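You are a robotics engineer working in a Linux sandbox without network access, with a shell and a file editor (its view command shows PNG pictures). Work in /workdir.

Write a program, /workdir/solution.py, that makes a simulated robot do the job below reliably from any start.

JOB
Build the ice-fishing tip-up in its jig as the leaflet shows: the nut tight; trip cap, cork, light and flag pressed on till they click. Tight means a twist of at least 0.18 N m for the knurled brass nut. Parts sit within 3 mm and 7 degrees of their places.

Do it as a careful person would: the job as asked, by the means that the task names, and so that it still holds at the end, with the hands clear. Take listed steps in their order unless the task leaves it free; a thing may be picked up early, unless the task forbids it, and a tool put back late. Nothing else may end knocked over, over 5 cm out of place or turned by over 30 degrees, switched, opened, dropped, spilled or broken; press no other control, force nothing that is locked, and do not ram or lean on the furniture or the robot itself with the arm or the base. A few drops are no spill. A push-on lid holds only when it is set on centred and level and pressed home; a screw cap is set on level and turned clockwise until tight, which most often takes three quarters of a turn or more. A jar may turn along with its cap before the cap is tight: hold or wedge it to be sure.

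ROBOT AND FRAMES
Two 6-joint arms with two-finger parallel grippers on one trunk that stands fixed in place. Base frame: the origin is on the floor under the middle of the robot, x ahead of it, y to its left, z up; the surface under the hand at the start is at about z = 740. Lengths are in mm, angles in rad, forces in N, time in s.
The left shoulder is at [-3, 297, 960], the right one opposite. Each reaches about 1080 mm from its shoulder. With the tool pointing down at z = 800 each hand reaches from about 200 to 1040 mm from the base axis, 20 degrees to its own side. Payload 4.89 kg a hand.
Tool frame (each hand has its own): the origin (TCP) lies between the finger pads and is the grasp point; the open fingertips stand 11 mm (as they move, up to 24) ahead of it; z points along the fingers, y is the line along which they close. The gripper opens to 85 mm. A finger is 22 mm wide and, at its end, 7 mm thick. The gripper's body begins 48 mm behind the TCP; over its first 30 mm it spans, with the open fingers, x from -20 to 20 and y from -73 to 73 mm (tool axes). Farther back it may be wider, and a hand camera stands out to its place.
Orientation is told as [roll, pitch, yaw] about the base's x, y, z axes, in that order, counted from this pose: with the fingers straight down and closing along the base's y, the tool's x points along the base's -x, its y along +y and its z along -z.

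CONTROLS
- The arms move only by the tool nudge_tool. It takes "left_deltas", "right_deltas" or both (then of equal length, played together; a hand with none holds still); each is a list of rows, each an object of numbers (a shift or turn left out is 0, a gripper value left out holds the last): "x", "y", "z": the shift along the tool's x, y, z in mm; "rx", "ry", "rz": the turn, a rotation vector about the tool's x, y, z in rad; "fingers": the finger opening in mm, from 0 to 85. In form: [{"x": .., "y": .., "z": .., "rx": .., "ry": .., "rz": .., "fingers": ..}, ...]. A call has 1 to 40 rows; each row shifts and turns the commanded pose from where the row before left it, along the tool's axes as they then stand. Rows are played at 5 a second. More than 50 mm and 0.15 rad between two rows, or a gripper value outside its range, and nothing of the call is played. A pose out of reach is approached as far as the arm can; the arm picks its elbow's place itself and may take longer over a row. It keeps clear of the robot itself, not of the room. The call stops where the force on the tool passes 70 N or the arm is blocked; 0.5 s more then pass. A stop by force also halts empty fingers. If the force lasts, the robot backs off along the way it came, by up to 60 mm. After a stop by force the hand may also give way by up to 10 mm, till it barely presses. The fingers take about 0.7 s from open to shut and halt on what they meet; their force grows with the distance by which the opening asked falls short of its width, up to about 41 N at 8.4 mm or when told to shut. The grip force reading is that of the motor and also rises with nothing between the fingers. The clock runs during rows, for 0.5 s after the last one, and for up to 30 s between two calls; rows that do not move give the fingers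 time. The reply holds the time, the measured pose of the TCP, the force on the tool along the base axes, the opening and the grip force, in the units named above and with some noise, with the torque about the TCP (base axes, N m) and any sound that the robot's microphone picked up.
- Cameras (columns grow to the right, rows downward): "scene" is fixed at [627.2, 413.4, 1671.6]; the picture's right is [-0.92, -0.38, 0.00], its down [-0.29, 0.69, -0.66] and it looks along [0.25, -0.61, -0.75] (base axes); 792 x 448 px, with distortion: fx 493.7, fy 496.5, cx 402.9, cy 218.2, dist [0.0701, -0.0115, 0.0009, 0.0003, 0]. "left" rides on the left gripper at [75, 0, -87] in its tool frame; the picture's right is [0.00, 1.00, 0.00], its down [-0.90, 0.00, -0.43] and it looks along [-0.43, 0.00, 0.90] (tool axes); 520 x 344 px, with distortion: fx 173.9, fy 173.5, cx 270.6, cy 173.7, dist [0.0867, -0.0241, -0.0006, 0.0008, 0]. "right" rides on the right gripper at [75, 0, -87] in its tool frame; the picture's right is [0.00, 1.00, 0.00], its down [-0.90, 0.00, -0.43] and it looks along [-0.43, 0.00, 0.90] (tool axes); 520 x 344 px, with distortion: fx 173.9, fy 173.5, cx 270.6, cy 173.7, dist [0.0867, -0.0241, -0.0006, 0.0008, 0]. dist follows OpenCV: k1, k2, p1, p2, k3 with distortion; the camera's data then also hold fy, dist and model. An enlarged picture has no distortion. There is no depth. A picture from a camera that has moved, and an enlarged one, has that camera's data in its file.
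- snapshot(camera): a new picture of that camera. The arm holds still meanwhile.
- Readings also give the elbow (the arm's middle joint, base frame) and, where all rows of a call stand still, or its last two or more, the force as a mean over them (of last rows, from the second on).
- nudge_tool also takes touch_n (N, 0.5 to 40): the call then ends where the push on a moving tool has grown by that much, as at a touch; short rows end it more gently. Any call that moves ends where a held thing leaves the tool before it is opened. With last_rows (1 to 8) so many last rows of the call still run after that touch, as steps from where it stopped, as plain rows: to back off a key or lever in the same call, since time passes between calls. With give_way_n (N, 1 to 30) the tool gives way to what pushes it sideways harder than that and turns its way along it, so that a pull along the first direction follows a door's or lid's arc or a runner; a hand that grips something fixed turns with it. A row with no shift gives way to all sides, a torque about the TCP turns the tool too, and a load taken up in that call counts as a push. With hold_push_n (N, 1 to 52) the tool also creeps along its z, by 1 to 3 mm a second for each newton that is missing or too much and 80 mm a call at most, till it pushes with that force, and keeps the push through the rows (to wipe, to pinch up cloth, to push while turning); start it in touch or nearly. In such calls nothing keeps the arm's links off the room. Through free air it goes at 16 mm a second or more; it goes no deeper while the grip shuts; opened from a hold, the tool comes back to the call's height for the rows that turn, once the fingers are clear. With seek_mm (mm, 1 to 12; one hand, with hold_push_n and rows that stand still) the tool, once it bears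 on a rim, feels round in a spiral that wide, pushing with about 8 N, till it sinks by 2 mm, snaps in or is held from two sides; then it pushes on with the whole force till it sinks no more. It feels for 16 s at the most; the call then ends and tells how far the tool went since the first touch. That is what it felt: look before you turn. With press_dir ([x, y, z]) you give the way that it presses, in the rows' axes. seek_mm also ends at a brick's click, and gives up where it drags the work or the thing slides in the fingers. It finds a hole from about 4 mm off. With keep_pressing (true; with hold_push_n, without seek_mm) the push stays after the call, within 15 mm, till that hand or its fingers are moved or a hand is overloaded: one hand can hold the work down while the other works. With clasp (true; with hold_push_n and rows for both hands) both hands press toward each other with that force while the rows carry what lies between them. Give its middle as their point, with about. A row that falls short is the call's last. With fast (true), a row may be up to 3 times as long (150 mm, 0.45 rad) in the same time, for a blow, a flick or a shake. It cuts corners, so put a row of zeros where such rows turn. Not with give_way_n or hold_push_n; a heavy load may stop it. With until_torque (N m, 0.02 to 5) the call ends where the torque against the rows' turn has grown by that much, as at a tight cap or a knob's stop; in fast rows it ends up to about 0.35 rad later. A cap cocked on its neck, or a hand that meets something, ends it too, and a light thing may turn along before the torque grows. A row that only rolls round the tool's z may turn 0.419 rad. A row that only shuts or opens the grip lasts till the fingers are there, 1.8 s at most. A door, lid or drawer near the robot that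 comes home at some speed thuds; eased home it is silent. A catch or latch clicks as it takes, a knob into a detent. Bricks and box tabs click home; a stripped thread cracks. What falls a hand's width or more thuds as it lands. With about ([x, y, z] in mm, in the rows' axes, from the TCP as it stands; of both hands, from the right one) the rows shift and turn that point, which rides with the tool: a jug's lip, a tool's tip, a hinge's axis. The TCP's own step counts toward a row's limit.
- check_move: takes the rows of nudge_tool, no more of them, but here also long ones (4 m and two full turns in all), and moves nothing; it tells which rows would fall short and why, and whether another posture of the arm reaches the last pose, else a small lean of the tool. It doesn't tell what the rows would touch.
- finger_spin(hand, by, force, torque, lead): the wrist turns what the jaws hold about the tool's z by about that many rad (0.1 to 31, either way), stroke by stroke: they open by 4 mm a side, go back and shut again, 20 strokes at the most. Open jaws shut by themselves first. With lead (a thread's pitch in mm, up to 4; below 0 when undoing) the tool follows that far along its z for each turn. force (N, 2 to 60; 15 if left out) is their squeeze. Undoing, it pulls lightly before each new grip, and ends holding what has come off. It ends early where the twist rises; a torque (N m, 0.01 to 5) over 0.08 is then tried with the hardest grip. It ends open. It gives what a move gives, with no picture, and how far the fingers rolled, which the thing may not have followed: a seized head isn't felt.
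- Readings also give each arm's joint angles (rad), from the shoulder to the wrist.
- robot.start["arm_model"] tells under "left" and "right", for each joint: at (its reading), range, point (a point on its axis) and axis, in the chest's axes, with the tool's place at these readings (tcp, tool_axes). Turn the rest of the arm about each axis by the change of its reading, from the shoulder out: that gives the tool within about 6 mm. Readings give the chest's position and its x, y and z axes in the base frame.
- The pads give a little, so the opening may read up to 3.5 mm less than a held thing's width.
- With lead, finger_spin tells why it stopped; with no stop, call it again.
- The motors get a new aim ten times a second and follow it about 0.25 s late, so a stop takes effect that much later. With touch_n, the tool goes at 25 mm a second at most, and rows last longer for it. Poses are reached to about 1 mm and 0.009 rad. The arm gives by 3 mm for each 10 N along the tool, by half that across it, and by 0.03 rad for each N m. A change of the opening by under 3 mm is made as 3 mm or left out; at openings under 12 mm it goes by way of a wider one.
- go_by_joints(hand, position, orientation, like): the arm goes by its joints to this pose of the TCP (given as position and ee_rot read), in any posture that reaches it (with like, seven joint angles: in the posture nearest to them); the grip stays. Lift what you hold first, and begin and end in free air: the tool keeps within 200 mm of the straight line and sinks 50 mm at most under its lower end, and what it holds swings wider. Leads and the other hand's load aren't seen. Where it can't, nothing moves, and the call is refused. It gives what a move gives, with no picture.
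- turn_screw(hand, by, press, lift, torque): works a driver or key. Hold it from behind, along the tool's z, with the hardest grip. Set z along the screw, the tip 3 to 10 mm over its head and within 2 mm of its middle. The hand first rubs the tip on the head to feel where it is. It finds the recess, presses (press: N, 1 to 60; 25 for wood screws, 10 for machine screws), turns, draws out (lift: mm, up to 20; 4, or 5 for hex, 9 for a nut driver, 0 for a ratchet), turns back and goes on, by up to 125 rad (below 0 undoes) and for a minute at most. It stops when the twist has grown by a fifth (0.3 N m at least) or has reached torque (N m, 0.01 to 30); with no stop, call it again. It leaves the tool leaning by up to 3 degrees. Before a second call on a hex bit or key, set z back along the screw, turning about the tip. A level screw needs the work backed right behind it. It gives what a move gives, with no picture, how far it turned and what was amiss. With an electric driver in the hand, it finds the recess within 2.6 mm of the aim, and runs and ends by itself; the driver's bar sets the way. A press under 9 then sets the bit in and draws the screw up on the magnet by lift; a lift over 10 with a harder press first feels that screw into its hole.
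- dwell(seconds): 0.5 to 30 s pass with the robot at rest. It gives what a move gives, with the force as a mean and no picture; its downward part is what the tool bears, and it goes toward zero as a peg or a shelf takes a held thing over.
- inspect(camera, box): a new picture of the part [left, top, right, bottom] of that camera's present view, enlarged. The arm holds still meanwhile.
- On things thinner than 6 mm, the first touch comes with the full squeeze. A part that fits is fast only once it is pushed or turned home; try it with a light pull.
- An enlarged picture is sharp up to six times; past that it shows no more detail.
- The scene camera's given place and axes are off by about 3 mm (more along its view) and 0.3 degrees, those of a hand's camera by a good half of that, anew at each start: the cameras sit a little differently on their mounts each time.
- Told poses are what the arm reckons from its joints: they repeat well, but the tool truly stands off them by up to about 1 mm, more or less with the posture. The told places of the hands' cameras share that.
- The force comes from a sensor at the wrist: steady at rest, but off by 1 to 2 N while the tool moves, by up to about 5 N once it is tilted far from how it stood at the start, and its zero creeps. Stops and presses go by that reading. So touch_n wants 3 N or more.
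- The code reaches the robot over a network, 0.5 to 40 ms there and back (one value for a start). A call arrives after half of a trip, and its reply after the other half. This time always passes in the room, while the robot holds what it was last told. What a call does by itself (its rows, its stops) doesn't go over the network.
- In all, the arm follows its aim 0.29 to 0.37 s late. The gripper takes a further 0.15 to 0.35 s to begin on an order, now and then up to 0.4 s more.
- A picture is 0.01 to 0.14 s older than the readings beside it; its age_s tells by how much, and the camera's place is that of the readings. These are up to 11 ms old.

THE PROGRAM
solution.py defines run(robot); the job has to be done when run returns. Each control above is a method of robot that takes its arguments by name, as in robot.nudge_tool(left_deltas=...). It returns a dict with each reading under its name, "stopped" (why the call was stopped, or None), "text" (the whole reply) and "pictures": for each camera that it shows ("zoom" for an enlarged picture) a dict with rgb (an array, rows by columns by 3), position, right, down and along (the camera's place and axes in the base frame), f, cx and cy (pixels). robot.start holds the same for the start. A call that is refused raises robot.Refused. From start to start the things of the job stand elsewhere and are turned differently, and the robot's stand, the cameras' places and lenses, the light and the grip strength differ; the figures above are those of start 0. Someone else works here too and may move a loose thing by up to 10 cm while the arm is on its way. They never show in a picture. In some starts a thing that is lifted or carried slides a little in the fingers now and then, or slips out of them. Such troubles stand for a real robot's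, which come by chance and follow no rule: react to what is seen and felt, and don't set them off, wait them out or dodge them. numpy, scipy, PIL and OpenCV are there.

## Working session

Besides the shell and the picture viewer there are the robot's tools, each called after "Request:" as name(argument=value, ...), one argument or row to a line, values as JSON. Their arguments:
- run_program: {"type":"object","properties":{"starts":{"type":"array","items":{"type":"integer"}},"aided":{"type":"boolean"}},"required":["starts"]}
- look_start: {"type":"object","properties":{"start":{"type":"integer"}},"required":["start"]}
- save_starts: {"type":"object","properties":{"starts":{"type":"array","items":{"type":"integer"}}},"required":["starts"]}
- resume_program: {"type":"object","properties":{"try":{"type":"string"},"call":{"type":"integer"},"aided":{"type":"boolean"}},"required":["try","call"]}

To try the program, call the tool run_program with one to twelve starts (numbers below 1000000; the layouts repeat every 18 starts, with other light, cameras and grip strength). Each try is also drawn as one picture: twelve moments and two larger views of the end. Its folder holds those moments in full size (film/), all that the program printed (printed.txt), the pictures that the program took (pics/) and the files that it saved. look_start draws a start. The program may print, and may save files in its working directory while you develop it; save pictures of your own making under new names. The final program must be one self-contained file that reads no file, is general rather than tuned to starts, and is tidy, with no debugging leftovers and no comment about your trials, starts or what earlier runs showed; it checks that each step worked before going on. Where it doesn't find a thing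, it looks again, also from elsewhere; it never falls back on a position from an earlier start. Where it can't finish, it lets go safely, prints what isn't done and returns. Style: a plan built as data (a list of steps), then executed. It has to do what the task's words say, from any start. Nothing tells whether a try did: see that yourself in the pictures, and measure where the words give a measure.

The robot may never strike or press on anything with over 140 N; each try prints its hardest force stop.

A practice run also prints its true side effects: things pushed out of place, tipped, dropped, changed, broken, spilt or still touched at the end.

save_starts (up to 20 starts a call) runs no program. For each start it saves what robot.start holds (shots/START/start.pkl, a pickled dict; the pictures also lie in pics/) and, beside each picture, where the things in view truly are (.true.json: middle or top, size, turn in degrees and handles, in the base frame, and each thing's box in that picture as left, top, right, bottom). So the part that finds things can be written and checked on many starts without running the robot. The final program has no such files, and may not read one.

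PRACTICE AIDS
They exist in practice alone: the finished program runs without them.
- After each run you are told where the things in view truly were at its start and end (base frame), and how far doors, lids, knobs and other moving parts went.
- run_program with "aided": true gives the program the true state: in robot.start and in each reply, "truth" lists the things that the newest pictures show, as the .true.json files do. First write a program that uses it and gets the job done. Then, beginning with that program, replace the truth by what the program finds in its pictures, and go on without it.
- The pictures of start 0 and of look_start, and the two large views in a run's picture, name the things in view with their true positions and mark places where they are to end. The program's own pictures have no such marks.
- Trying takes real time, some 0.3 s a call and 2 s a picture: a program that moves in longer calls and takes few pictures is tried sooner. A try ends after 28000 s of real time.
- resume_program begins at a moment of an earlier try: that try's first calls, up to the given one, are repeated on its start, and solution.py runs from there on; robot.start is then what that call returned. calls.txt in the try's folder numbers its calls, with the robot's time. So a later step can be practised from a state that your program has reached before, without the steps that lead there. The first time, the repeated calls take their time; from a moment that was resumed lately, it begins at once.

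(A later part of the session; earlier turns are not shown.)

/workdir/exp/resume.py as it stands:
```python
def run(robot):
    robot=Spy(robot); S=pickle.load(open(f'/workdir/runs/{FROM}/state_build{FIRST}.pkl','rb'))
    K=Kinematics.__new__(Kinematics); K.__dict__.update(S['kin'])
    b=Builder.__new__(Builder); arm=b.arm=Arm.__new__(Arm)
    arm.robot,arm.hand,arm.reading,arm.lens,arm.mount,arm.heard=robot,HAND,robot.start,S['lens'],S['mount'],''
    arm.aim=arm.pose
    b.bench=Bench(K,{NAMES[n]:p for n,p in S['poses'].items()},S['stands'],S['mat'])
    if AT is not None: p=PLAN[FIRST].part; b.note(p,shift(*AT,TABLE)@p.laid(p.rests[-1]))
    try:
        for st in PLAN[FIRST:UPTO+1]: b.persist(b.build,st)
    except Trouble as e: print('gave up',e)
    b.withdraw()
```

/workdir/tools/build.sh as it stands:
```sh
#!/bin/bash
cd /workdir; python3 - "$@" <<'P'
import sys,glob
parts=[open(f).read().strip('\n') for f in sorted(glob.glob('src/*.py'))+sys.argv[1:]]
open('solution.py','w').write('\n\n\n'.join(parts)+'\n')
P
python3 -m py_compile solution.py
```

```bash
cd /workdir; for s in 541 542 547 548 552 553 554 555 556 558; do echo "== $s"; awk '/STEP 11/{p=1} p' runs/048_start$s/log.txt | grep -v "^  [0-9]" | grep "hole\|take\|learn\|slide\|seat\|lower" | tail -8 | cut -c1-190; done
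```

```text
== 541
FIT 80 hole stick moved [0.9 0.4 0.1] [0.  0.1 0.1] edge 0.89/0.82 at [ 891.  -235.2  851.1] err [-0.  -0.  -0.1] yaw -179.7/-180.0 
> take red signal flag cost 3.4 w21 tilt 38/54 slide 0.0 goal [ 786.  -235.7  857.2] [1588s]
FIT 84 learn flag moved [-0.2  0.4 -0.1] [0.2 0.4 0.5] edge 0.79/0.56 at [ 754.5 -567.1  752. ] err [-0.8 -0.1 -0.5] misread [ 0.5 -0.1 -1.5] None
FIT 85 slide flag moved [0. 0. 0.] [-0.  0.  0.] edge 0.85/0.73 at [ 785.9 -235.9  885.4] err [-0.5 -0.7  2.3] shift 0.4
   lower [4.] from [ 0.1 -0.2 19.3] lean [ 0.1  0.2 -0.1] height 3.5
   lower [-18.5  14. ] from [-0.  -0.2  3.5] lean [ 0.2  0.2 -0.1] height 0.7
FIT 86 seat flag moved [-0.3 -1.5  1. ] [1.2 0.2 1.8] edge 0.94/0.73 at [ 785.5 -235.2  858.1] err [-0.1  0.   0.9] yaw -177.8/-178.0 askew False fastened True
== 542
FIT 81 seat flag moved [0. 0. 0.] [ 0. -0.  0.] edge 0.19/0.15 at [ 785.7 -233.4  858.1] err [ -1.8 152.7 175. ] yaw 179.8/-125.0 NOT FOUND
FIT 82 hole stick moved [ 0.1 -0.2  0.2] [-0.   0.1  0.1] edge 0.85/0.69 at [ 890.7 -233.9  851.6] err [-0.2  1.   0.4] yaw 179.9/-180.0 
> take red signal flag cost 4.7 w21 tilt 38/56 slide 0.0 goal [ 785.8 -233.7  858.4] [1973s]
FIT 85 learn flag moved [-0.1 -0.1 -0.1] [-0.3  0.1 -0.6] edge 0.73/0.45 at [ 830.3 -405.6  752.3] err [-1.   0.9  0. ] misread [-1.3 -0.   2.4] None
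FIT 86 slide flag moved [0.4 0.1 0.6] [-1.6  0.   1.1] edge 0.80/0.56 at [ 786.9 -232.6  882.6] err [ 0.3  2.2 -0.6] shift 2.0
   lower [4.] from [ 0.4 -0.2 19.2] lean [-0.2 -0.1 -0.1] height 3.8
   lower [-18.2  14. ] from [-0.2 -0.5  3.8] lean [-0.2 -0.1 -0.1] height 0.7
FIT 87 seat flag moved [-1.1  1.8 -0.5] [-1.  -0.2 -1.8] edge 0.90/0.79 at [ 785.  -233.5  858. ] err [-0.6  1.3  0.8] yaw 178.1/178.0 askew False fastened True
== 547
   lower [10] from [-0.1  0.1 32.6] lean [ 0.1  0.1 -0.2] height 9.4
   lower [-6.   3.5] from [-0.3  0.4  9.4] lean [ 0.1  0.1 -0.2] height -1.6
> take red signal flag cost 2.8 w21 tilt 45/47 slide 0.0 goal [ 721.5 -247.9  857.2] [2159s]
FIT 103 learn flag moved [ 0.2 -0.4  0.1] [ 0.2 -0.2 -0.7] edge 0.89/0.70 at [ 839.6 -512.4  751.9] err [-1.   0.8 -0.9] misread [ 0.5 -0.  -0.9] None
FIT 104 slide flag moved [0.1 0.  0.1] [-0.4  0.   0.3] edge 0.93/0.85 at [ 722.1 -247.1  884.7] err [ 0.  -0.6  2.4] shift 0.5
   lower [4.] from [ 0.5  0.4 19.1] lean [-0.1 -0.1 -0.1] height 4.2
   lower [-17.8  14. ] from [0.6 0.3 4.2] lean [-0.1 -0.1 -0.1] height 1.0
FIT 105 seat flag moved [-0.  -0.1  0.5] [-0.1 -0.4  0.8] edge 0.84/0.55 at [ 721.7 -247.9  857.7] err [-0.5 -0.4  0.3] yaw -133.9/-134.0 askew False fastened True
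== 548
   lower [-6.   3.5] from [-0.5  0.3 10.1] lean [-0.   0.3  0.1] height -0.6
> take red signal flag cost 3.3 w21 tilt 38/55 slide 0.0 goal [ 784.8 -236.8  857.8] [1604s]
FIT 87 learn flag moved [0.2 0.4 0.3] [-0.2  0.1  0.4] edge 0.96/0.93 at [ 833.2 -667.7  752. ] err [-1.3 -0.7 -0.6] misread [-0.  -0.   0.1] None
FIT 88 slide flag moved [-0. -0. -0.] [-0.  0.  0.] edge 0.95/0.93 at [ 784.3 -236.4  883.7] err [ 0.1 -0.8  1.7] shift 0.1
   lower [4.] from [-0.3  0.1 19.5] lean [0.1 0.1 0.3] height 3.4
   lower [-18.6  14. ] from [ 0.1 -0.4  3.4] lean [0.1 0.1 0.1] height 2.6
   lower [-27.4  22. ] from [ 0.  -0.1  2.6] lean [ 0.3 -0.   0.1] height -1.2
FIT 89 seat flag moved [-1.5  0.9 -1.5] [ 0.1 -0.3 -0.3] edge 0.92/0.50 at [ 783.7 -235.9  856.5] err [-0.2 -1.   0.2] yaw -179.9/-180.0 askew False fastened True
== 552
FIT 87 hole stick moved [ 0.5 -0.4  0.2] [-0.   0.2 -0.1] edge 0.91/0.85 at [ 891.1 -235.4  850.8] err [ 0.1 -0.3 -0.4] yaw 179.9/-180.0 
> take red signal flag cost 7.2 w21 tilt 39/54 slide 0.0 goal [ 786.1 -235.3  857.2] [1534s]
FIT 90 learn flag moved [-0.   0.2  0. ] [0.3 0.  0.2] edge 0.83/0.51 at [ 962.4 -658.3  752. ] err [-0.5  0.1  0.3] misread [ 0.3  0.  -0.9] None
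FIT 91 slide flag moved [-0.4  0.1 -2.2] [ 0.9  1.7 -0.6] edge 0.77/0.60 at [ 785.6 -235.7  885.5] err [-0.5 -2.1  2.4] shift 1.2
   lower [4.] from [ 0.4 -0.2 18.9] lean [-0.   0.3 -0.1] height 4.6
   lower [-17.4  14. ] from [-0.2 -0.3  4.6] lean [ 0.1  0.3 -0.2] height 2.4
   lower [-27.6  22. ] from [-0.3 -0.5  2.4] lean [ 0.5 -0.   0.1] height 1.2
FIT 92 seat flag moved [-1.2 -1.8  0.5] [ 0.4 -0.1  4.9] edge 0.95/0.76 at [ 785.  -235.   857.8] err [0.3 0.2 0.5] yaw -175.1/-175.0 askew False fastened True
== 553
FIT 89 hole stick moved [ 0.1 -0.   0.2] [0.  0.2 0.1] edge 0.83/0.50 at [ 891.8 -235.1  850.5] err [ 0.8 -0.  -0.6] yaw 180.0/-180.0 
> take red signal flag cost 2.8 w21 tilt 38/55 slide 0.0 goal [ 786.8 -235.   856.9] [1729s]
FIT 92 learn flag moved [ 0.1 -0.3  0. ] [0.3 0.4 0. ] edge 0.89/0.78 at [ 740.1 -695.4  752.2] err [-0.6  0.4  0.7] misread [-0. -0.  0.] None
FIT 93 slide flag moved [-0.1 -0.  -0.1] [ 0.4  0.  -0.3] edge 0.86/0.71 at [ 786.5 -234.3  883.2] err [-0.7  0.6  1.1] shift 0.5
   lower [4.] from [-0.1  0.4 19.6] lean [-0.1  0.3  0.2] height 4.0
   lower [-18.  14.] from [-0.8  0.5  4. ] lean [0.1 0.3 0.1] height 1.8
FIT 94 seat flag moved [-1.  -0.8  0.6] [ 0.2 -0.2  1.6] edge 0.93/0.56 at [ 786.  -235.   857.6] err [ 0.2  0.3 -0.6] yaw -178.5/-178.0 askew False fastened True
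== 554
FIT 103 hole stick moved [ 0.2 -0.   0.3] [-0.   0.2 -0. ] edge 0.92/0.78 at [ 890.9 -335.1  851.1] err [-0.1 -0.2 -0. ] yaw 179.8/180.0 
> take red signal flag cost 2.5 w21 tilt 45/48 slide 0.0 goal [ 785.9 -334.9  857.6] [2441s]
FIT 106 learn flag moved [-0.3 -0.1 -0.3] [ 0.3  0.1 -0.5] edge 0.93/0.89 at [ 796.3 -423.2  752.8] err [-0.1 -0.5  1.1] misread [ 0.   0.  -0.1] None
FIT 107 slide flag moved [0.1 0.  0.1] [-0.4  0.   0.3] edge 0.83/0.65 at [ 785.6 -334.2  883.8] err [0.1 0.2 0.7] shift 0.5
   lower [4.] from [ 0.6 -0.3 19.1] lean [-0.   0.1  0.1] height 3.8
   lower [-18.2  14. ] from [ 0.1 -0.4  3.8] lean [-0.   0.1  0.1] height 0.6
FIT 108 seat flag moved [-0.4 -0.1  0.7] [-0.7 -0.   0.8] edge 0.93/0.68 at [ 785.5 -335.4  858.3] err [-0.1 -0.7  1.1] yaw -179.4/-179.0 askew False fastened True
== 555
   lower [4.] from [ 0.4  0.3 18.7] lean [-0.1  0.1 -0.1] height 13.3
FIT 86 slide flag moved [0. 0. 0.] [-0.  0. -0.] edge 0.82/0.52 at [ 786.7 -233.9  883.8] err [-0.  -0.6  1.6] shift 0.5
   lower [4.] from [-0.   0.2 19.3] lean [-0.2  0.1  0. ] height 12.9
FIT 87 slide flag moved [-0. -0.  0.] [-0.  0.  0.] edge 0.82/0.57 at [ 786.5 -233.9  884.4] err [-0.2 -0.5  1.2] shift 0.4
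   lower [4.] from [-0.   0.2 18.9] lean [-0.2  0.1  0. ] height 13.1
   lower [0.3] from [-1.4 -0.1  1.3] lean [ 0.6 -0.5  0.2] height 1.2
   lower [-20.8  14. ] from [-1.4 -0.2  1.2] lean [ 0.6 -0.5  0.1] height -0.1
FIT 88 seat flag moved [-1.8 -0.2  0. ] [ 0.3 -0.1 -1. ] edge 0.90/0.80 at [ 784.9 -234.5  858.5] err [-0.1  0.7  2.2] yaw 178.7/179.0 askew False fastened True
== 556
FIT 81 hole stick moved [0.8 0.1 0.2] [ 0.   0.1 -0. ] edge 0.87/0.66 at [ 891.1 -285.5  851.2] err [ 0.1 -0.4  0.1] yaw -179.8/-180.0 
> take red signal flag cost 2.6 w21 tilt 45/47 slide 0.0 goal [ 786.1 -285.8  857.4] [1610s]
FIT 84 learn flag moved [-0.2 -0.1 -0.2] [ 0.3  0.4 -0.3] edge 0.87/0.70 at [ 780.5 -661.   752.1] err [-0.2  0.2  0.9] misread [ 0.2 -0.  -0.4] None
FIT 85 slide flag moved [0.1 0.  0.1] [-0.4  0.   0.3] edge 0.82/0.58 at [ 786.7 -286.3  883.5] err [ 0.1 -0.6  0.3] shift 0.7
   lower [4.] from [ 0.5 -0.2 18.8] lean [ 0.   0.2 -0.1] height 3.8
   lower [-18.2  14. ] from [-0.1  0.4  3.8] lean [0.  0.3 0. ] height 0.5
FIT 86 seat flag moved [ 0.1 -1.4  0.5] [0.7 0.1 1.6] edge 0.93/0.58 at [ 786.1 -285.8  857.8] err [ 0.4 -0.5 -0.4] yaw -178.2/-178.0 askew False fastened True
== 558
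FIT 77 hole stick moved [0.7 1.  0.2] [ 0.   0.2 -0.2] edge 0.93/0.86 at [ 891.  -233.4  851.5] err [0.  1.7 0.3] yaw -179.7/-180.0 
> take red signal flag cost 3.9 w21 tilt 38/55 slide 0.0 goal [ 786.  -233.8  857.6] [1444s]
FIT 80 learn flag moved [ 0.  -0.3 -0.1] [-0.2 -0.4 -0.6] edge 0.72/0.38 at [ 892.9 -658.   753.9] err [ 0.2  0.1 -0.4] misread [-0.2 -0.   0.9] None
FIT 81 slide flag moved [-0.7 -0.2 -1. ] [ 2.9 -0.  -1.9] edge 0.80/0.46 at [ 786.5 -234.1  882.9] err [ 0.5  0.3 -0.4] shift 3.5
   lower [4.] from [ 0.3  0.  19.6] lean [ 0.1  0.2 -0.1] height 3.6
   lower [-18.4  14. ] from [-0.6  0.8  3.6] lean [ 0.1  0.2 -0.1] height 1.3
   lower [-28.7  22. ] from [-0.3 -0.1  1.3] lean [ 0.2  0.1 -0.1] height -0.2
FIT 82 seat flag moved [-0.6 -0.9  0.3] [ 0.9 -0.   2.2] edge 0.93/0.75 at [ 785.4 -233.   857.9] err [0.6 1.  0.7] yaw -177.5/-178.0 askew False fastened True
```

View /workdir/runs/049_start616/film.png

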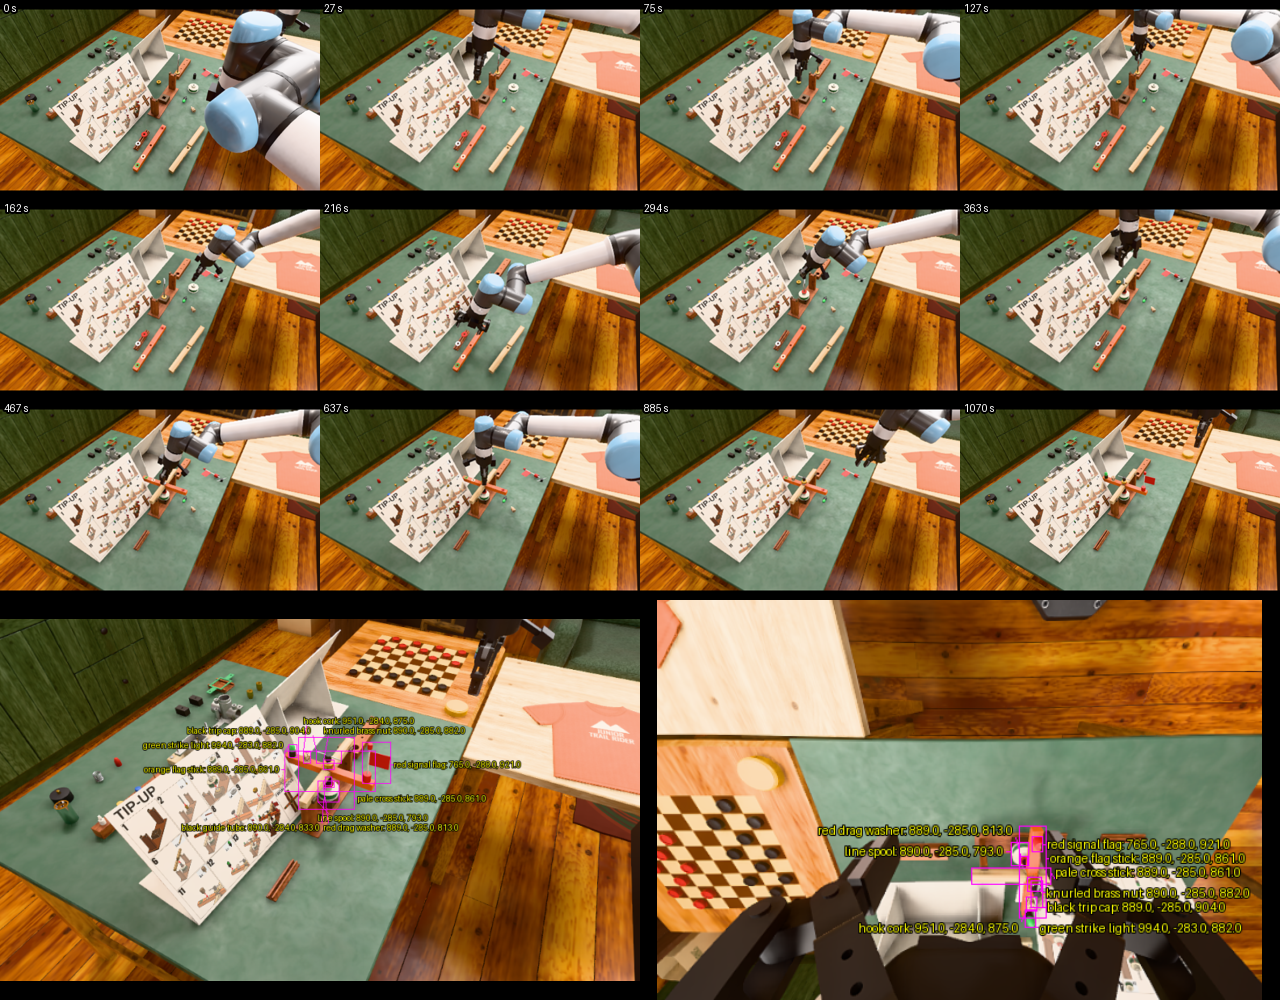

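```bash
cd /workdir && cmp solution.py exp/solution_049.py && echo same && wc solution.py && grep -n -i -E "truth|open\(|pickle|imwrite|\.save|debug|start [0-9]|trial" solution.py | head -20; cat tools/res.sh; cat tools/lg.sh
```

```text
same
  2416  14465 121231 solution.py
#!/bin/bash
# res.sh TRY FIRST LAST "x,y"|None : build a program that resumes from a saved state
cd /workdir; echo "FROM,FIRST,UPTO,AT='$1',$2,$3,($4)" > /tmp/res.py; bash tools/build.sh exp/debug.py exp/resume.py /tmp/res.py
#!/bin/bash
grep -vE "^  [0-9]+  n[0-9]+( f[1-9][0-9]*)?  t=[0-9]+ p=\[[^]]*\] F=\[[^]]*\] w=[0-9.]+ *$" /workdir/runs/$1/log.txt | sed -E "s/'touch_n'/T/; s/  +/ /g" | cut -c1-${2:-300}
```

Request:
run_program(
  starts=[624,625,626,627,628,629,630,631,632,633,634,635],
)

```text
start 624: the program ran to its end; ended at 1088 s after 424 calls; force stops 0; side effects: none; picture: runs/050_start624/film.png
truly, at the start (base frame, mm): spool shaft middle [910.0, -460.0, 824.0], turned -90.0 degrees; line spool middle [858.0, -679.0, 758.0], turned -139.0 degrees; red drag washer middle [870.0, 10.0, 756.0], turned -90.0 degrees; black guide tube middle [694.0, -262.0, 758.0], turned 168.0 degrees; pale cross stick middle [654.0, 31.0, 750.0], turned -101.0 degrees; orange flag stick middle [759.0, -158.0, 750.0], turned -95.0 degrees; steel top washer middle [870.0, 65.0, 756.0], turned -90.0 degrees; knurled brass nut middle [710.0, -460.0, 747.0], turned 125.0 degrees; black trip cap middle [968.0, -371.0, 749.0], turned -58.0 degrees; red signal flag middle [959.0, -592.0, 746.0], turned 167.0 degrees; green strike light middle [879.0, -322.0, 754.0], turned -5.0 degrees; hook cork middle [874.0, -596.0, 749.0], turned -165.0 degrees
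truly, at the end (base frame, mm): spool shaft middle [890.0, -235.0, 825.0], turned -92.0 degrees; line spool middle [890.0, -235.0, 793.0], turned -111.0 degrees; red drag washer middle [890.0, -235.0, 813.0], turned -156.0 degrees; black guide tube middle [890.0, -235.0, 833.0], turned 165.0 degrees; pale cross stick middle [890.0, -235.0, 861.0], turned 90.0 degrees; orange flag stick middle [890.0, -235.0, 861.0], turned -180.0 degrees; steel top washer middle [890.0, -235.0, 873.0], turned -180.0 degrees; knurled brass nut middle [890.0, -235.0, 882.0], turned 90.0 degrees; black trip cap middle [890.0, -235.0, 904.0], turned 0.0 degrees; red signal flag middle [765.0, -236.0, 921.0], turned -178.0 degrees; green strike light middle [995.0, -235.0, 881.0], turned -151.0 degrees; hook cork middle [952.0, -235.0, 875.0], turned -80.0 degrees
The tip-up is built.

start 625: the program ran to its end; ended at 1026 s after 414 calls; force stops 0; side effects: none; picture: runs/050_start625/film.png
truly, at the start (base frame, mm): spool shaft middle [910.0, -460.0, 824.0], turned -90.0 degrees; line spool middle [750.0, -497.0, 758.0], turned 88.0 degrees; red drag washer middle [870.0, 10.0, 756.0], turned -90.0 degrees; black guide tube middle [751.0, -343.0, 758.0], turned 116.0 degrees; pale cross stick middle [712.0, 28.0, 750.0], turned -88.0 degrees; orange flag stick middle [798.0, 70.0, 750.0], turned 105.0 degrees; steel top washer middle [870.0, 65.0, 756.0], turned -90.0 degrees; knurled brass nut middle [836.0, -561.0, 747.0], turned 122.0 degrees; black trip cap middle [826.0, -670.0, 749.0], turned 141.0 degrees; red signal flag middle [810.0, -333.0, 749.0], turned -92.0 degrees; green strike light middle [959.0, -506.0, 749.0], turned -64.0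 degrees; hook cork middle [822.0, -615.0, 749.0], turned -54.0 degrees
truly, at the end (base frame, mm): spool shaft middle [890.0, -235.0, 825.0], turned -90.0 degrees; line spool middle [891.0, -235.0, 793.0], turned -123.0 degrees; red drag washer middle [890.0, -235.0, 813.0], turned -91.0 degrees; black guide tube middle [890.0, -235.0, 833.0], turned 115.0 degrees; pale cross stick middle [890.0, -235.0, 861.0], turned 90.0 degrees; orange flag stick middle [890.0, -235.0, 861.0], turned 179.0 degrees; steel top washer middle [890.0, -235.0, 873.0], turned 179.0 degrees; knurled brass nut middle [890.0, -235.0, 882.0], turned -164.0 degrees; black trip cap middle [890.0, -235.0, 904.0], turned -179.0 degrees; red signal flag middle [765.0, -235.0, 921.0], turned -178.0 degrees; green strike light middle [995.0, -236.0, 881.0], turned -179.0 degrees; hook cork middle [952.0, -236.0, 875.0], turned 25.0 degrees
The tip-up is built.

start 626: the program ran to its end; ended at 1225 s after 491 calls; force stops 0; side effects: none; picture: runs/050_start626/film.png
truly, at the start (base frame, mm): spool shaft middle [910.0, -560.0, 824.0], turned -90.0 degrees; line spool middle [811.0, -600.0, 758.0], turned -5.0 degrees; red drag washer middle [870.0, -90.0, 756.0], turned -90.0 degrees; black guide tube middle [650.0, -544.0, 758.0], turned -85.0 degrees; pale cross stick middle [719.0, -113.0, 750.0], turned -120.0 degrees; orange flag stick middle [1030.0, -189.0, 750.0], turned 88.0 degrees; steel top washer middle [870.0, -35.0, 756.0], turned -90.0 degrees; knurled brass nut middle [967.0, -666.0, 747.0], turned -168.0 degrees; black trip cap middle [674.0, -614.0, 749.0], turned -162.0 degrees; red signal flag middle [827.0, -438.0, 748.0], turned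 9.0 degrees; green strike light middle [950.0, -557.0, 749.0], turned 57.0 degrees; hook cork middle [843.0, -493.0, 749.0], turned -107.0 degrees
truly, at the end (base frame, mm): spool shaft middle [890.0, -335.0, 825.0], turned -93.0 degrees; line spool middle [890.0, -335.0, 793.0], turned -67.0 degrees; red drag washer middle [890.0, -335.0, 813.0], turned 173.0 degrees; black guide tube middle [890.0, -335.0, 833.0], turned -58.0 degrees; pale cross stick middle [890.0, -335.0, 861.0], turned 90.0 degrees; orange flag stick middle [890.0, -335.0, 861.0], turned 180.0 degrees; steel top washer middle [890.0, -335.0, 873.0], turned 165.0 degrees; knurled brass nut middle [890.0, -335.0, 882.0], turned 144.0 degrees; black trip cap middle [890.0, -335.0, 904.0], turned 180.0 degrees; red signal flag middle [766.0, -335.0, 921.0], turned -180.0 degrees; green strike light middle [996.0, -335.0, 881.0], turned 175.0 degrees; hook cork middle [953.0, -335.0, 875.0], turned 168.0 degrees
Setback: the orange flag stick wasn't grasped.
The tip-up is built.

start 627: the program ran to its end; ended at 1699 s after 644 calls; force stops 0; side effects: none; picture: runs/050_start627/film.png
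truly, at the start (base frame, mm): spool shaft middle [910.0, -460.0, 824.0], turned -90.0 degrees; line spool middle [976.0, -315.0, 758.0], turned 3.0 degrees; red drag washer middle [870.0, 10.0, 756.0], turned -90.0 degrees; black guide tube middle [826.0, -471.0, 758.0], turned 157.0 degrees; pale cross stick middle [734.0, -221.0, 750.0], turned -84.0 degrees; orange flag stick middle [798.0, 50.0, 750.0], turned 89.0 degrees; steel top washer middle [870.0, 65.0, 756.0], turned -90.0 degrees; knurled brass nut middle [1001.0, -597.0, 747.0], turned 61.0 degrees; black trip cap middle [656.0, -151.0, 749.0], turned 21.0 degrees; red signal flag middle [978.0, -624.0, 746.0], turned -9.0 degrees; green strike light middle [951.0, -509.0, 749.0], turned 39.0 degrees; hook cork middle [839.0, -531.0, 749.0], turned -165.0 degrees
truly, at the end (base frame, mm): spool shaft middle [910.0, -460.0, 824.0], turned -90.0 degrees; line spool middle [976.0, -315.0, 758.0], turned 3.0 degrees; red drag washer middle [870.0, 10.0, 756.0], turned -90.0 degrees; black guide tube middle [826.0, -471.0, 758.0], turned 157.0 degrees; pale cross stick middle [734.0, -221.0, 750.0], turned -84.0 degrees; orange flag stick middle [798.0, 50.0, 750.0], turned 89.0 degrees; steel top washer middle [870.0, 65.0, 756.0], turned -90.0 degrees; knurled brass nut middle [1001.0, -597.0, 747.0], turned 61.0 degrees; black trip cap middle [656.0, -151.0, 749.0], turned 21.0 degrees; red signal flag middle [978.0, -624.0, 746.0], turned -9.0 degrees; green strike light middle [951.0, -509.0, 749.0], turned 39.0 degrees; hook cork middle [839.0, -531.0, 749.0], turned -165.0 degrees
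Setback: the line spool isn't found.
Setback: the line spool isn't found.
Setback: the line spool isn't found.
Setback: the line spool isn't found.
Setback: the line spool isn't found.
Setback: the line spool isn't found.
Setback: the line spool isn't found.
Setback: the line spool isn't found.
Setback: the line spool isn't found.
Setback: the line spool isn't found.
Giving up: the line spool can't be put in place.
Not done: spool shaft, line spool, red drag washer, black guide tube, pale cross stick, orange flag stick, steel top washer, knurled brass nut, black trip cap, hook cork, green strike light, red signal flag.

start 628: the program ran to its end; ended at 1068 s after 425 calls; force stops 0; side effects: none; picture: runs/050_start628/film.png
truly, at the start (base frame, mm): spool shaft middle [910.0, -510.0, 824.0], turned -90.0 degrees; line spool middle [836.0, -740.0, 758.0], turned -91.0 degrees; red drag washer middle [870.0, -40.0, 756.0], turned -90.0 degrees; black guide tube middle [811.0, -507.0, 758.0], turned -57.0 degrees; pale cross stick middle [683.0, -171.0, 750.0], turned 108.0 degrees; orange flag stick middle [800.0, -250.0, 750.0], turned 104.0 degrees; steel top washer middle [870.0, 17.0, 756.0], turned -86.0 degrees; knurled brass nut middle [673.0, -359.0, 747.0], turned -95.0 degrees; black trip cap middle [670.0, -506.0, 749.0], turned 76.0 degrees; red signal flag middle [823.0, -400.0, 748.0], turned 78.0 degrees; green strike light middle [807.0, -449.0, 749.0], turned -7.0 degrees; hook cork middle [852.0, -574.0, 749.0], turned -66.0 degrees
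truly, at the end (base frame, mm): spool shaft middle [890.0, -285.0, 825.0], turned -93.0 degrees; line spool middle [890.0, -285.0, 793.0], turned -125.0 degrees; red drag washer middle [891.0, -285.0, 813.0], turned -93.0 degrees; black guide tube middle [890.0, -285.0, 833.0], turned -30.0 degrees; pale cross stick middle [890.0, -285.0, 861.0], turned 90.0 degrees; orange flag stick middle [890.0, -285.0, 861.0], turned -180.0 degrees; steel top washer middle [890.0, -285.0, 873.0], turned -157.0 degrees; knurled brass nut middle [890.0, -285.0, 882.0], turned -142.0 degrees; black trip cap middle [890.0, -285.0, 904.0], turned -180.0 degrees; red signal flag middle [766.0, -286.0, 921.0], turned -180.0 degrees; green strike light middle [995.0, -285.0, 881.0], turned 179.0 degrees; hook cork middle [952.0, -285.0, 875.0], turned 170.0 degrees
The tip-up is built.

start 629: the program ran to its end; ended at 1088 s after 461 calls; force stops 0; side effects: none; picture: runs/050_start629/film.png
truly, at the start (base frame, mm): spool shaft middle [910.0, -510.0, 824.0], turned -90.0 degrees; line spool middle [960.0, -757.0, 758.0], turned 70.0 degrees; red drag washer middle [870.0, -40.0, 756.0], turned -90.0 degrees; black guide tube middle [808.0, -693.0, 758.0], turned -148.0 degrees; pale cross stick middle [751.0, -155.0, 750.0], turned 107.0 degrees; orange flag stick middle [649.0, -145.0, 750.0], turned 97.0 degrees; steel top washer middle [870.0, 11.0, 756.0], turned -93.0 degrees; knurled brass nut middle [972.0, -573.0, 747.0], turned 73.0 degrees; black trip cap middle [827.0, -506.0, 749.0], turned -102.0 degrees; red signal flag middle [723.0, -618.0, 746.0], turned 33.0 degrees; green strike light middle [799.0, -593.0, 749.0], turned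 -19.0 degrees; hook cork middle [800.0, -306.0, 749.0], turned 40.0 degrees
truly, at the end (base frame, mm): spool shaft middle [890.0, -285.0, 825.0], turned -93.0 degrees; line spool middle [891.0, -285.0, 793.0], turned 104.0 degrees; red drag washer middle [890.0, -285.0, 813.0], turned -93.0 degrees; black guide tube middle [890.0, -286.0, 833.0], turned -121.0 degrees; pale cross stick middle [890.0, -285.0, 861.0], turned 90.0 degrees; orange flag stick middle [890.0, -285.0, 861.0], turned -180.0 degrees; steel top washer middle [890.0, -285.0, 873.0], turned 158.0 degrees; knurled brass nut middle [890.0, -285.0, 882.0], turned 24.0 degrees; black trip cap middle [890.0, -285.0, 904.0], turned 1.0 degrees; red signal flag middle [766.0, -286.0, 921.0], turned -178.0 degrees; green strike light middle [995.0, -285.0, 881.0], turned 154.0 degrees; hook cork middle [952.0, -285.0, 875.0], turned 45.0 degrees
Setback: the line spool has moved.
The tip-up is built.

start 630: the program ran to its end; ended at 1235 s after 428 calls; force stops 0; side effects: none; picture: runs/050_start630/film.png
truly, at the start (base frame, mm): spool shaft middle [910.0, -460.0, 824.0], turned -90.0 degrees; line spool middle [983.0, -267.0, 758.0], turned -64.0 degrees; red drag washer middle [870.0, 10.0, 756.0], turned -90.0 degrees; black guide tube middle [778.0, -403.0, 758.0], turned -75.0 degrees; pale cross stick middle [664.0, -103.0, 750.0], turned 100.0 degrees; orange flag stick middle [798.0, -26.0, 750.0], turned 76.0 degrees; steel top washer middle [870.0, 65.0, 756.0], turned -90.0 degrees; knurled brass nut middle [976.0, -386.0, 747.0], turned -80.0 degrees; black trip cap middle [956.0, -677.0, 749.0], turned 109.0 degrees; red signal flag middle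 [886.0, -724.0, 746.0], turned -23.0 degrees; green strike light middle [672.0, -324.0, 749.0], turned -155.0 degrees; hook cork middle [755.0, -338.0, 749.0], turned 11.0 degrees
truly, at the end (base frame, mm): spool shaft middle [890.0, -235.0, 825.0], turned -92.0 degrees; line spool middle [891.0, -235.0, 793.0], turned -141.0 degrees; red drag washer middle [890.0, -235.0, 813.0], turned 141.0 degrees; black guide tube middle [890.0, -235.0, 833.0], turned -47.0 degrees; pale cross stick middle [890.0, -235.0, 861.0], turned -90.0 degrees; orange flag stick middle [890.0, -235.0, 861.0], turned -180.0 degrees; steel top washer middle [891.0, -236.0, 873.0], turned 151.0 degrees; knurled brass nut middle [891.0, -235.0, 882.0], turned -126.0 degrees; black trip cap middle [891.0, -235.0, 904.0], turned -179.0 degrees; red signal flag middle [766.0, -235.0, 922.0], turned 178.0 degrees; green strike light middle [995.0, -235.0, 881.0], turned -179.0 degrees; hook cork middle [952.0, -235.0, 875.0], turned -83.0 degrees
The tip-up is built.

start 631: the program ran to its end; ended at 1211 s after 455 calls; force stops 0; side effects: none; picture: runs/050_start631/film.png
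truly, at the start (base frame, mm): spool shaft middle [910.0, -460.0, 824.0], turned -90.0 degrees; line spool middle [975.0, -147.0, 758.0], turned -72.0 degrees; red drag washer middle [870.0, 10.0, 756.0], turned -90.0 degrees; black guide tube middle [833.0, -438.0, 758.0], turned -7.0 degrees; pale cross stick middle [700.0, 35.0, 750.0], turned 70.0 degrees; orange flag stick middle [782.0, 69.0, 750.0], turned 90.0 degrees; steel top washer middle [870.0, 65.0, 756.0], turned -90.0 degrees; knurled brass nut middle [742.0, -513.0, 747.0], turned 40.0 degrees; black trip cap middle [650.0, -625.0, 749.0], turned 95.0 degrees; red signal flag middle [704.0, -613.0, 750.0], turned -78.0 degrees; green strike light middle [866.0, -306.0, 754.0], turned -5.0 degrees; hook cork middle [977.0, -369.0, 749.0], turned 153.0 degrees
truly, at the end (base frame, mm): spool shaft middle [890.0, -235.0, 825.0], turned -91.0 degrees; line spool middle [890.0, -235.0, 793.0], turned -133.0 degrees; red drag washer middle [890.0, -235.0, 813.0], turned 130.0 degrees; black guide tube middle [890.0, -235.0, 833.0], turned -6.0 degrees; pale cross stick middle [889.0, -235.0, 861.0], turned -90.0 degrees; orange flag stick middle [890.0, -235.0, 861.0], turned 180.0 degrees; steel top washer middle [890.0, -235.0, 873.0], turned 164.0 degrees; knurled brass nut middle [890.0, -235.0, 882.0], turned 93.0 degrees; black trip cap middle [890.0, -235.0, 904.0], turned -179.0 degrees; red signal flag middle [765.0, -236.0, 921.0], turned -178.0 degrees; green strike light middle [995.0, -236.0, 881.0], turned -154.0 degrees; hook cork middle [952.0, -235.0, 875.0], turned -75.0 degrees
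The tip-up is built.

start 632: the program ran to its end; ended at 1047 s after 407 calls; force stops 0; side effects: none; picture: runs/050_start632/film.png
truly, at the start (base frame, mm): spool shaft middle [910.0, -460.0, 824.0], turned -90.0 degrees; line spool middle [667.0, -564.0, 758.0], turned 9.0 degrees; red drag washer middle [870.0, 10.0, 756.0], turned -90.0 degrees; black guide tube middle [783.0, -583.0, 758.0], turned 165.0 degrees; pale cross stick middle [961.0, -50.0, 750.0], turned -84.0 degrees; orange flag stick middle [772.0, 4.0, 750.0], turned 89.0 degrees; steel top washer middle [870.0, 65.0, 756.0], turned -90.0 degrees; knurled brass nut middle [772.0, -318.0, 747.0], turned -90.0 degrees; black trip cap middle [950.0, -400.0, 749.0], turned 161.0 degrees; red signal flag middle [774.0, -419.0, 746.0], turned -116.0 degrees; green strike light middle [745.0, -544.0, 749.0], turned -179.0 degrees; hook cork middle [958.0, -283.0, 749.0], turned 24.0 degrees
truly, at the end (base frame, mm): spool shaft middle [890.0, -235.0, 825.0], turned -93.0 degrees; line spool middle [890.0, -236.0, 793.0], turned 156.0 degrees; red drag washer middle [890.0, -235.0, 813.0], turned -156.0 degrees; black guide tube middle [890.0, -235.0, 833.0], turned -168.0 degrees; pale cross stick middle [889.0, -235.0, 861.0], turned 90.0 degrees; orange flag stick middle [889.0, -235.0, 861.0], turned 180.0 degrees; steel top washer middle [889.0, -235.0, 873.0], turned 177.0 degrees; knurled brass nut middle [890.0, -235.0, 882.0], turned -159.0 degrees; black trip cap middle [889.0, -235.0, 904.0], turned 179.0 degrees; red signal flag middle [764.0, -235.0, 921.0], turned -179.0 degrees; green strike light middle [994.0, -236.0, 882.0], turned -149.0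 degrees; hook cork middle [951.0, -235.0, 875.0], turned -117.0 degrees
The tip-up is built.

start 633: the program ran to its end; ended at 1012 s after 415 calls; force stops 0; side effects: none; picture: runs/050_start633/film.png
truly, at the start (base frame, mm): spool shaft middle [910.0, -460.0, 824.0], turned -90.0 degrees; line spool middle [706.0, -604.0, 758.0], turned 113.0 degrees; red drag washer middle [870.0, 10.0, 756.0], turned -90.0 degrees; black guide tube middle [728.0, -181.0, 758.0], turned -142.0 degrees; pale cross stick middle [683.0, 133.0, 750.0], turned 66.0 degrees; orange flag stick middle [783.0, 23.0, 750.0], turned -93.0 degrees; steel top washer middle [869.0, 56.0, 756.0], turned -90.0 degrees; knurled brass nut middle [845.0, -442.0, 747.0], turned -146.0 degrees; black trip cap middle [795.0, -246.0, 749.0], turned -175.0 degrees; red signal flag middle [980.0, -663.0, 746.0], turned -21.0 degrees; green strike light middle [866.0, -626.0, 749.0], turned 66.0 degrees; hook cork middle [643.0, -307.0, 749.0], turned 168.0 degrees
truly, at the end (base frame, mm): spool shaft middle [890.0, -235.0, 825.0], turned -93.0 degrees; line spool middle [890.0, -235.0, 793.0], turned -99.0 degrees; red drag washer middle [891.0, -235.0, 813.0], turned -154.0 degrees; black guide tube middle [890.0, -235.0, 833.0], turned -145.0 degrees; pale cross stick middle [891.0, -235.0, 861.0], turned 90.0 degrees; orange flag stick middle [891.0, -235.0, 861.0], turned 180.0 degrees; steel top washer middle [891.0, -235.0, 873.0], turned -163.0 degrees; knurled brass nut middle [890.0, -235.0, 882.0], turned -167.0 degrees; black trip cap middle [890.0, -235.0, 904.0], turned 179.0 degrees; red signal flag middle [766.0, -236.0, 921.0], turned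 -177.0 degrees; green strike light middle [996.0, -235.0, 881.0], turned -152.0 degrees; hook cork middle [953.0, -235.0, 875.0], turned 153.0 degrees
The tip-up is built.

start 634: the program ran to its end; ended at 1159 s after 443 calls; force stops 0; side effects: none; picture: runs/050_start634/film.png
truly, at the start (base frame, mm): spool shaft middle [910.0, -510.0, 824.0], turned -90.0 degrees; line spool middle [779.0, -445.0, 758.0], turned -78.0 degrees; red drag washer middle [870.0, -40.0, 756.0], turned -90.0 degrees; black guide tube middle [808.0, -542.0, 758.0], turned -161.0 degrees; pale cross stick middle [662.0, -73.0, 750.0], turned -100.0 degrees; orange flag stick middle [814.0, -3.0, 750.0], turned -92.0 degrees; steel top washer middle [870.0, 15.0, 756.0], turned -90.0 degrees; knurled brass nut middle [984.0, -400.0, 747.0], turned -24.0 degrees; black trip cap middle [652.0, -591.0, 749.0], turned 53.0 degrees; red signal flag middle [735.0, -612.0, 746.0], turned 67.0 degrees; green strike light middle [790.0, -343.0, 749.0], turned 93.0 degrees; hook cork middle [725.0, -297.0, 749.0], turned 32.0 degrees
truly, at the end (base frame, mm): spool shaft middle [890.0, -285.0, 825.0], turned -93.0 degrees; line spool middle [890.0, -285.0, 793.0], turned 68.0 degrees; red drag washer middle [890.0, -285.0, 813.0], turned -152.0 degrees; black guide tube middle [890.0, -285.0, 833.0], turned -136.0 degrees; pale cross stick middle [890.0, -285.0, 861.0], turned -90.0 degrees; orange flag stick middle [890.0, -285.0, 861.0], turned 180.0 degrees; steel top washer middle [890.0, -285.0, 873.0], turned -166.0 degrees; knurled brass nut middle [890.0, -285.0, 882.0], turned -91.0 degrees; black trip cap middle [890.0, -285.0, 904.0],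 turned 1.0 degrees; red signal flag middle [765.0, -285.0, 921.0], turned -178.0 degrees; green strike light middle [995.0, -285.0, 881.0], turned 152.0 degrees; hook cork middle [952.0, -285.0, 875.0], turned -170.0 degrees
The tip-up is built.

start 635: the program ran to its end; ended at 1028 s after 402 calls; force stops 0; side effects: none; picture: runs/050_start635/film.png
truly, at the start (base frame, mm): spool shaft middle [910.0, -460.0, 824.0], turned -90.0 degrees; line spool middle [780.0, -513.0, 758.0], turned 164.0 degrees; red drag washer middle [870.0, 10.0, 756.0], turned -90.0 degrees; black guide tube middle [849.0, -637.0, 758.0], turned -11.0 degrees; pale cross stick middle [735.0, 94.0, 750.0], turned 107.0 degrees; orange flag stick middle [1009.0, -127.0, 750.0], turned -108.0 degrees; steel top washer middle [870.0, 65.0, 756.0], turned -90.0 degrees; knurled brass nut middle [986.0, -568.0, 747.0], turned -88.0 degrees; black trip cap middle [708.0, -596.0, 749.0], turned -133.0 degrees; red signal flag middle [805.0, -663.0, 746.0], turned 2.0 degrees; green strike light middle [802.0, -606.0, 749.0], turned 29.0 degrees; hook cork middle [703.0, -377.0, 749.0], turned -140.0 degrees
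truly, at the end (base frame, mm): spool shaft middle [890.0, -235.0, 825.0], turned -93.0 degrees; line spool middle [890.0, -235.0, 793.0], turned -50.0 degrees; red drag washer middle [890.0, -235.0, 813.0], turned 117.0 degrees; black guide tube middle [890.0, -236.0, 833.0], turned 15.0 degrees; pale cross stick middle [890.0, -236.0, 861.0], turned -90.0 degrees; orange flag stick middle [890.0, -236.0, 861.0], turned -180.0 degrees; steel top washer middle [890.0, -235.0, 873.0], turned 179.0 degrees; knurled brass nut middle [890.0, -235.0, 882.0], turned -122.0 degrees; black trip cap middle [890.0, -235.0, 904.0], turned 180.0 degrees; red signal flag middle [765.0, -236.0, 921.0], turned -180.0 degrees; green strike light middle [995.0, -235.0, 881.0], turned 152.0 degrees; hook cork middle [952.0, -235.0, 875.0], turned 174.0 degrees
The tip-up is built.
```

```bash
cd /workdir && ls runs/050_start627 && ls runs/050_start627/pics | head -30 && ls runs/050_start627/pics | wc -l && wc -l src/*.py && head -50 runs/050_start627/calls.txt | cut -c1-200
```

```text
calls.txt
film
film.png
pics
printed.txt
solution.py
000_left.json
000_left.png
000_right.json
000_right.png
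000_scene.json
000_scene.png
005_zoom.json
005_zoom.png
007_zoom.json
007_zoom.png
010_zoom.json
010_zoom.png
012_zoom.json
012_zoom.png
015_zoom.json
015_zoom.png
018_zoom.json
018_zoom.png
021_zoom.json
021_zoom.png
024_zoom.json
024_zoom.png
027_zoom.json
027_zoom.png
030_zoom.json
030_zoom.png
032_zoom.json
032_zoom.png
035_zoom.json
035_zoom.png
648
   275 src/10_geometry.py
   163 src/20_parts.py
    35 src/25_plan.py
   345 src/30_sight.py
   212 src/40_arm.py
   172 src/50_bench.py
   316 src/60_grasp.py
   338 src/70_scout.py
   229 src/80_hand.py
   313 src/90_build.py
  2398 total
1 1.3 s nudge_tool
2 4.7 s nudge_tool
3 7.0 s nudge_tool
4 7.0 s inspect
5 9.9 s nudge_tool
6 9.9 s inspect
7 12.7 s nudge_tool
8 12.8 s inspect
9 15.6 s nudge_tool
10 15.7 s inspect
11 18.1 s nudge_tool
12 18.1 s inspect
13 23.6 s nudge_tool
14 23.6 s inspect
15 29.1 s nudge_tool
16 29.2 s inspect
17 34.7 s nudge_tool
18 34.7 s inspect
19 40.2 s nudge_tool
20 40.2 s inspect
21 45.7 s nudge_tool
22 45.7 s inspect
23 48.6 s nudge_tool
24 48.6 s inspect
25 52.1 s nudge_tool
26 52.1 s inspect
27 55.6 s nudge_tool
28 55.6 s inspect
29 69.8 s nudge_tool
30 69.9 s inspect
31 69.9 s inspect
32 73.3 s nudge_tool
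33 73.4 s inspect
34 73.4 s inspect
35 76.9 s nudge_tool
36 76.9 s inspect
37 76.9 s inspect
38 80.4 s nudge_tool
39 80.4 s inspect
40 80.5 s inspect
41 82.7 s nudge_tool
42 82.7 s inspect
43 82.8 s inspect
44 118.0 s nudge_tool
45 118.0 s inspect
46 119.9 s nudge_tool
47 119.9 s inspect
48 121.8 s nudge_tool
49 121.8 s inspect
50 123.7 s nudge_tool
```

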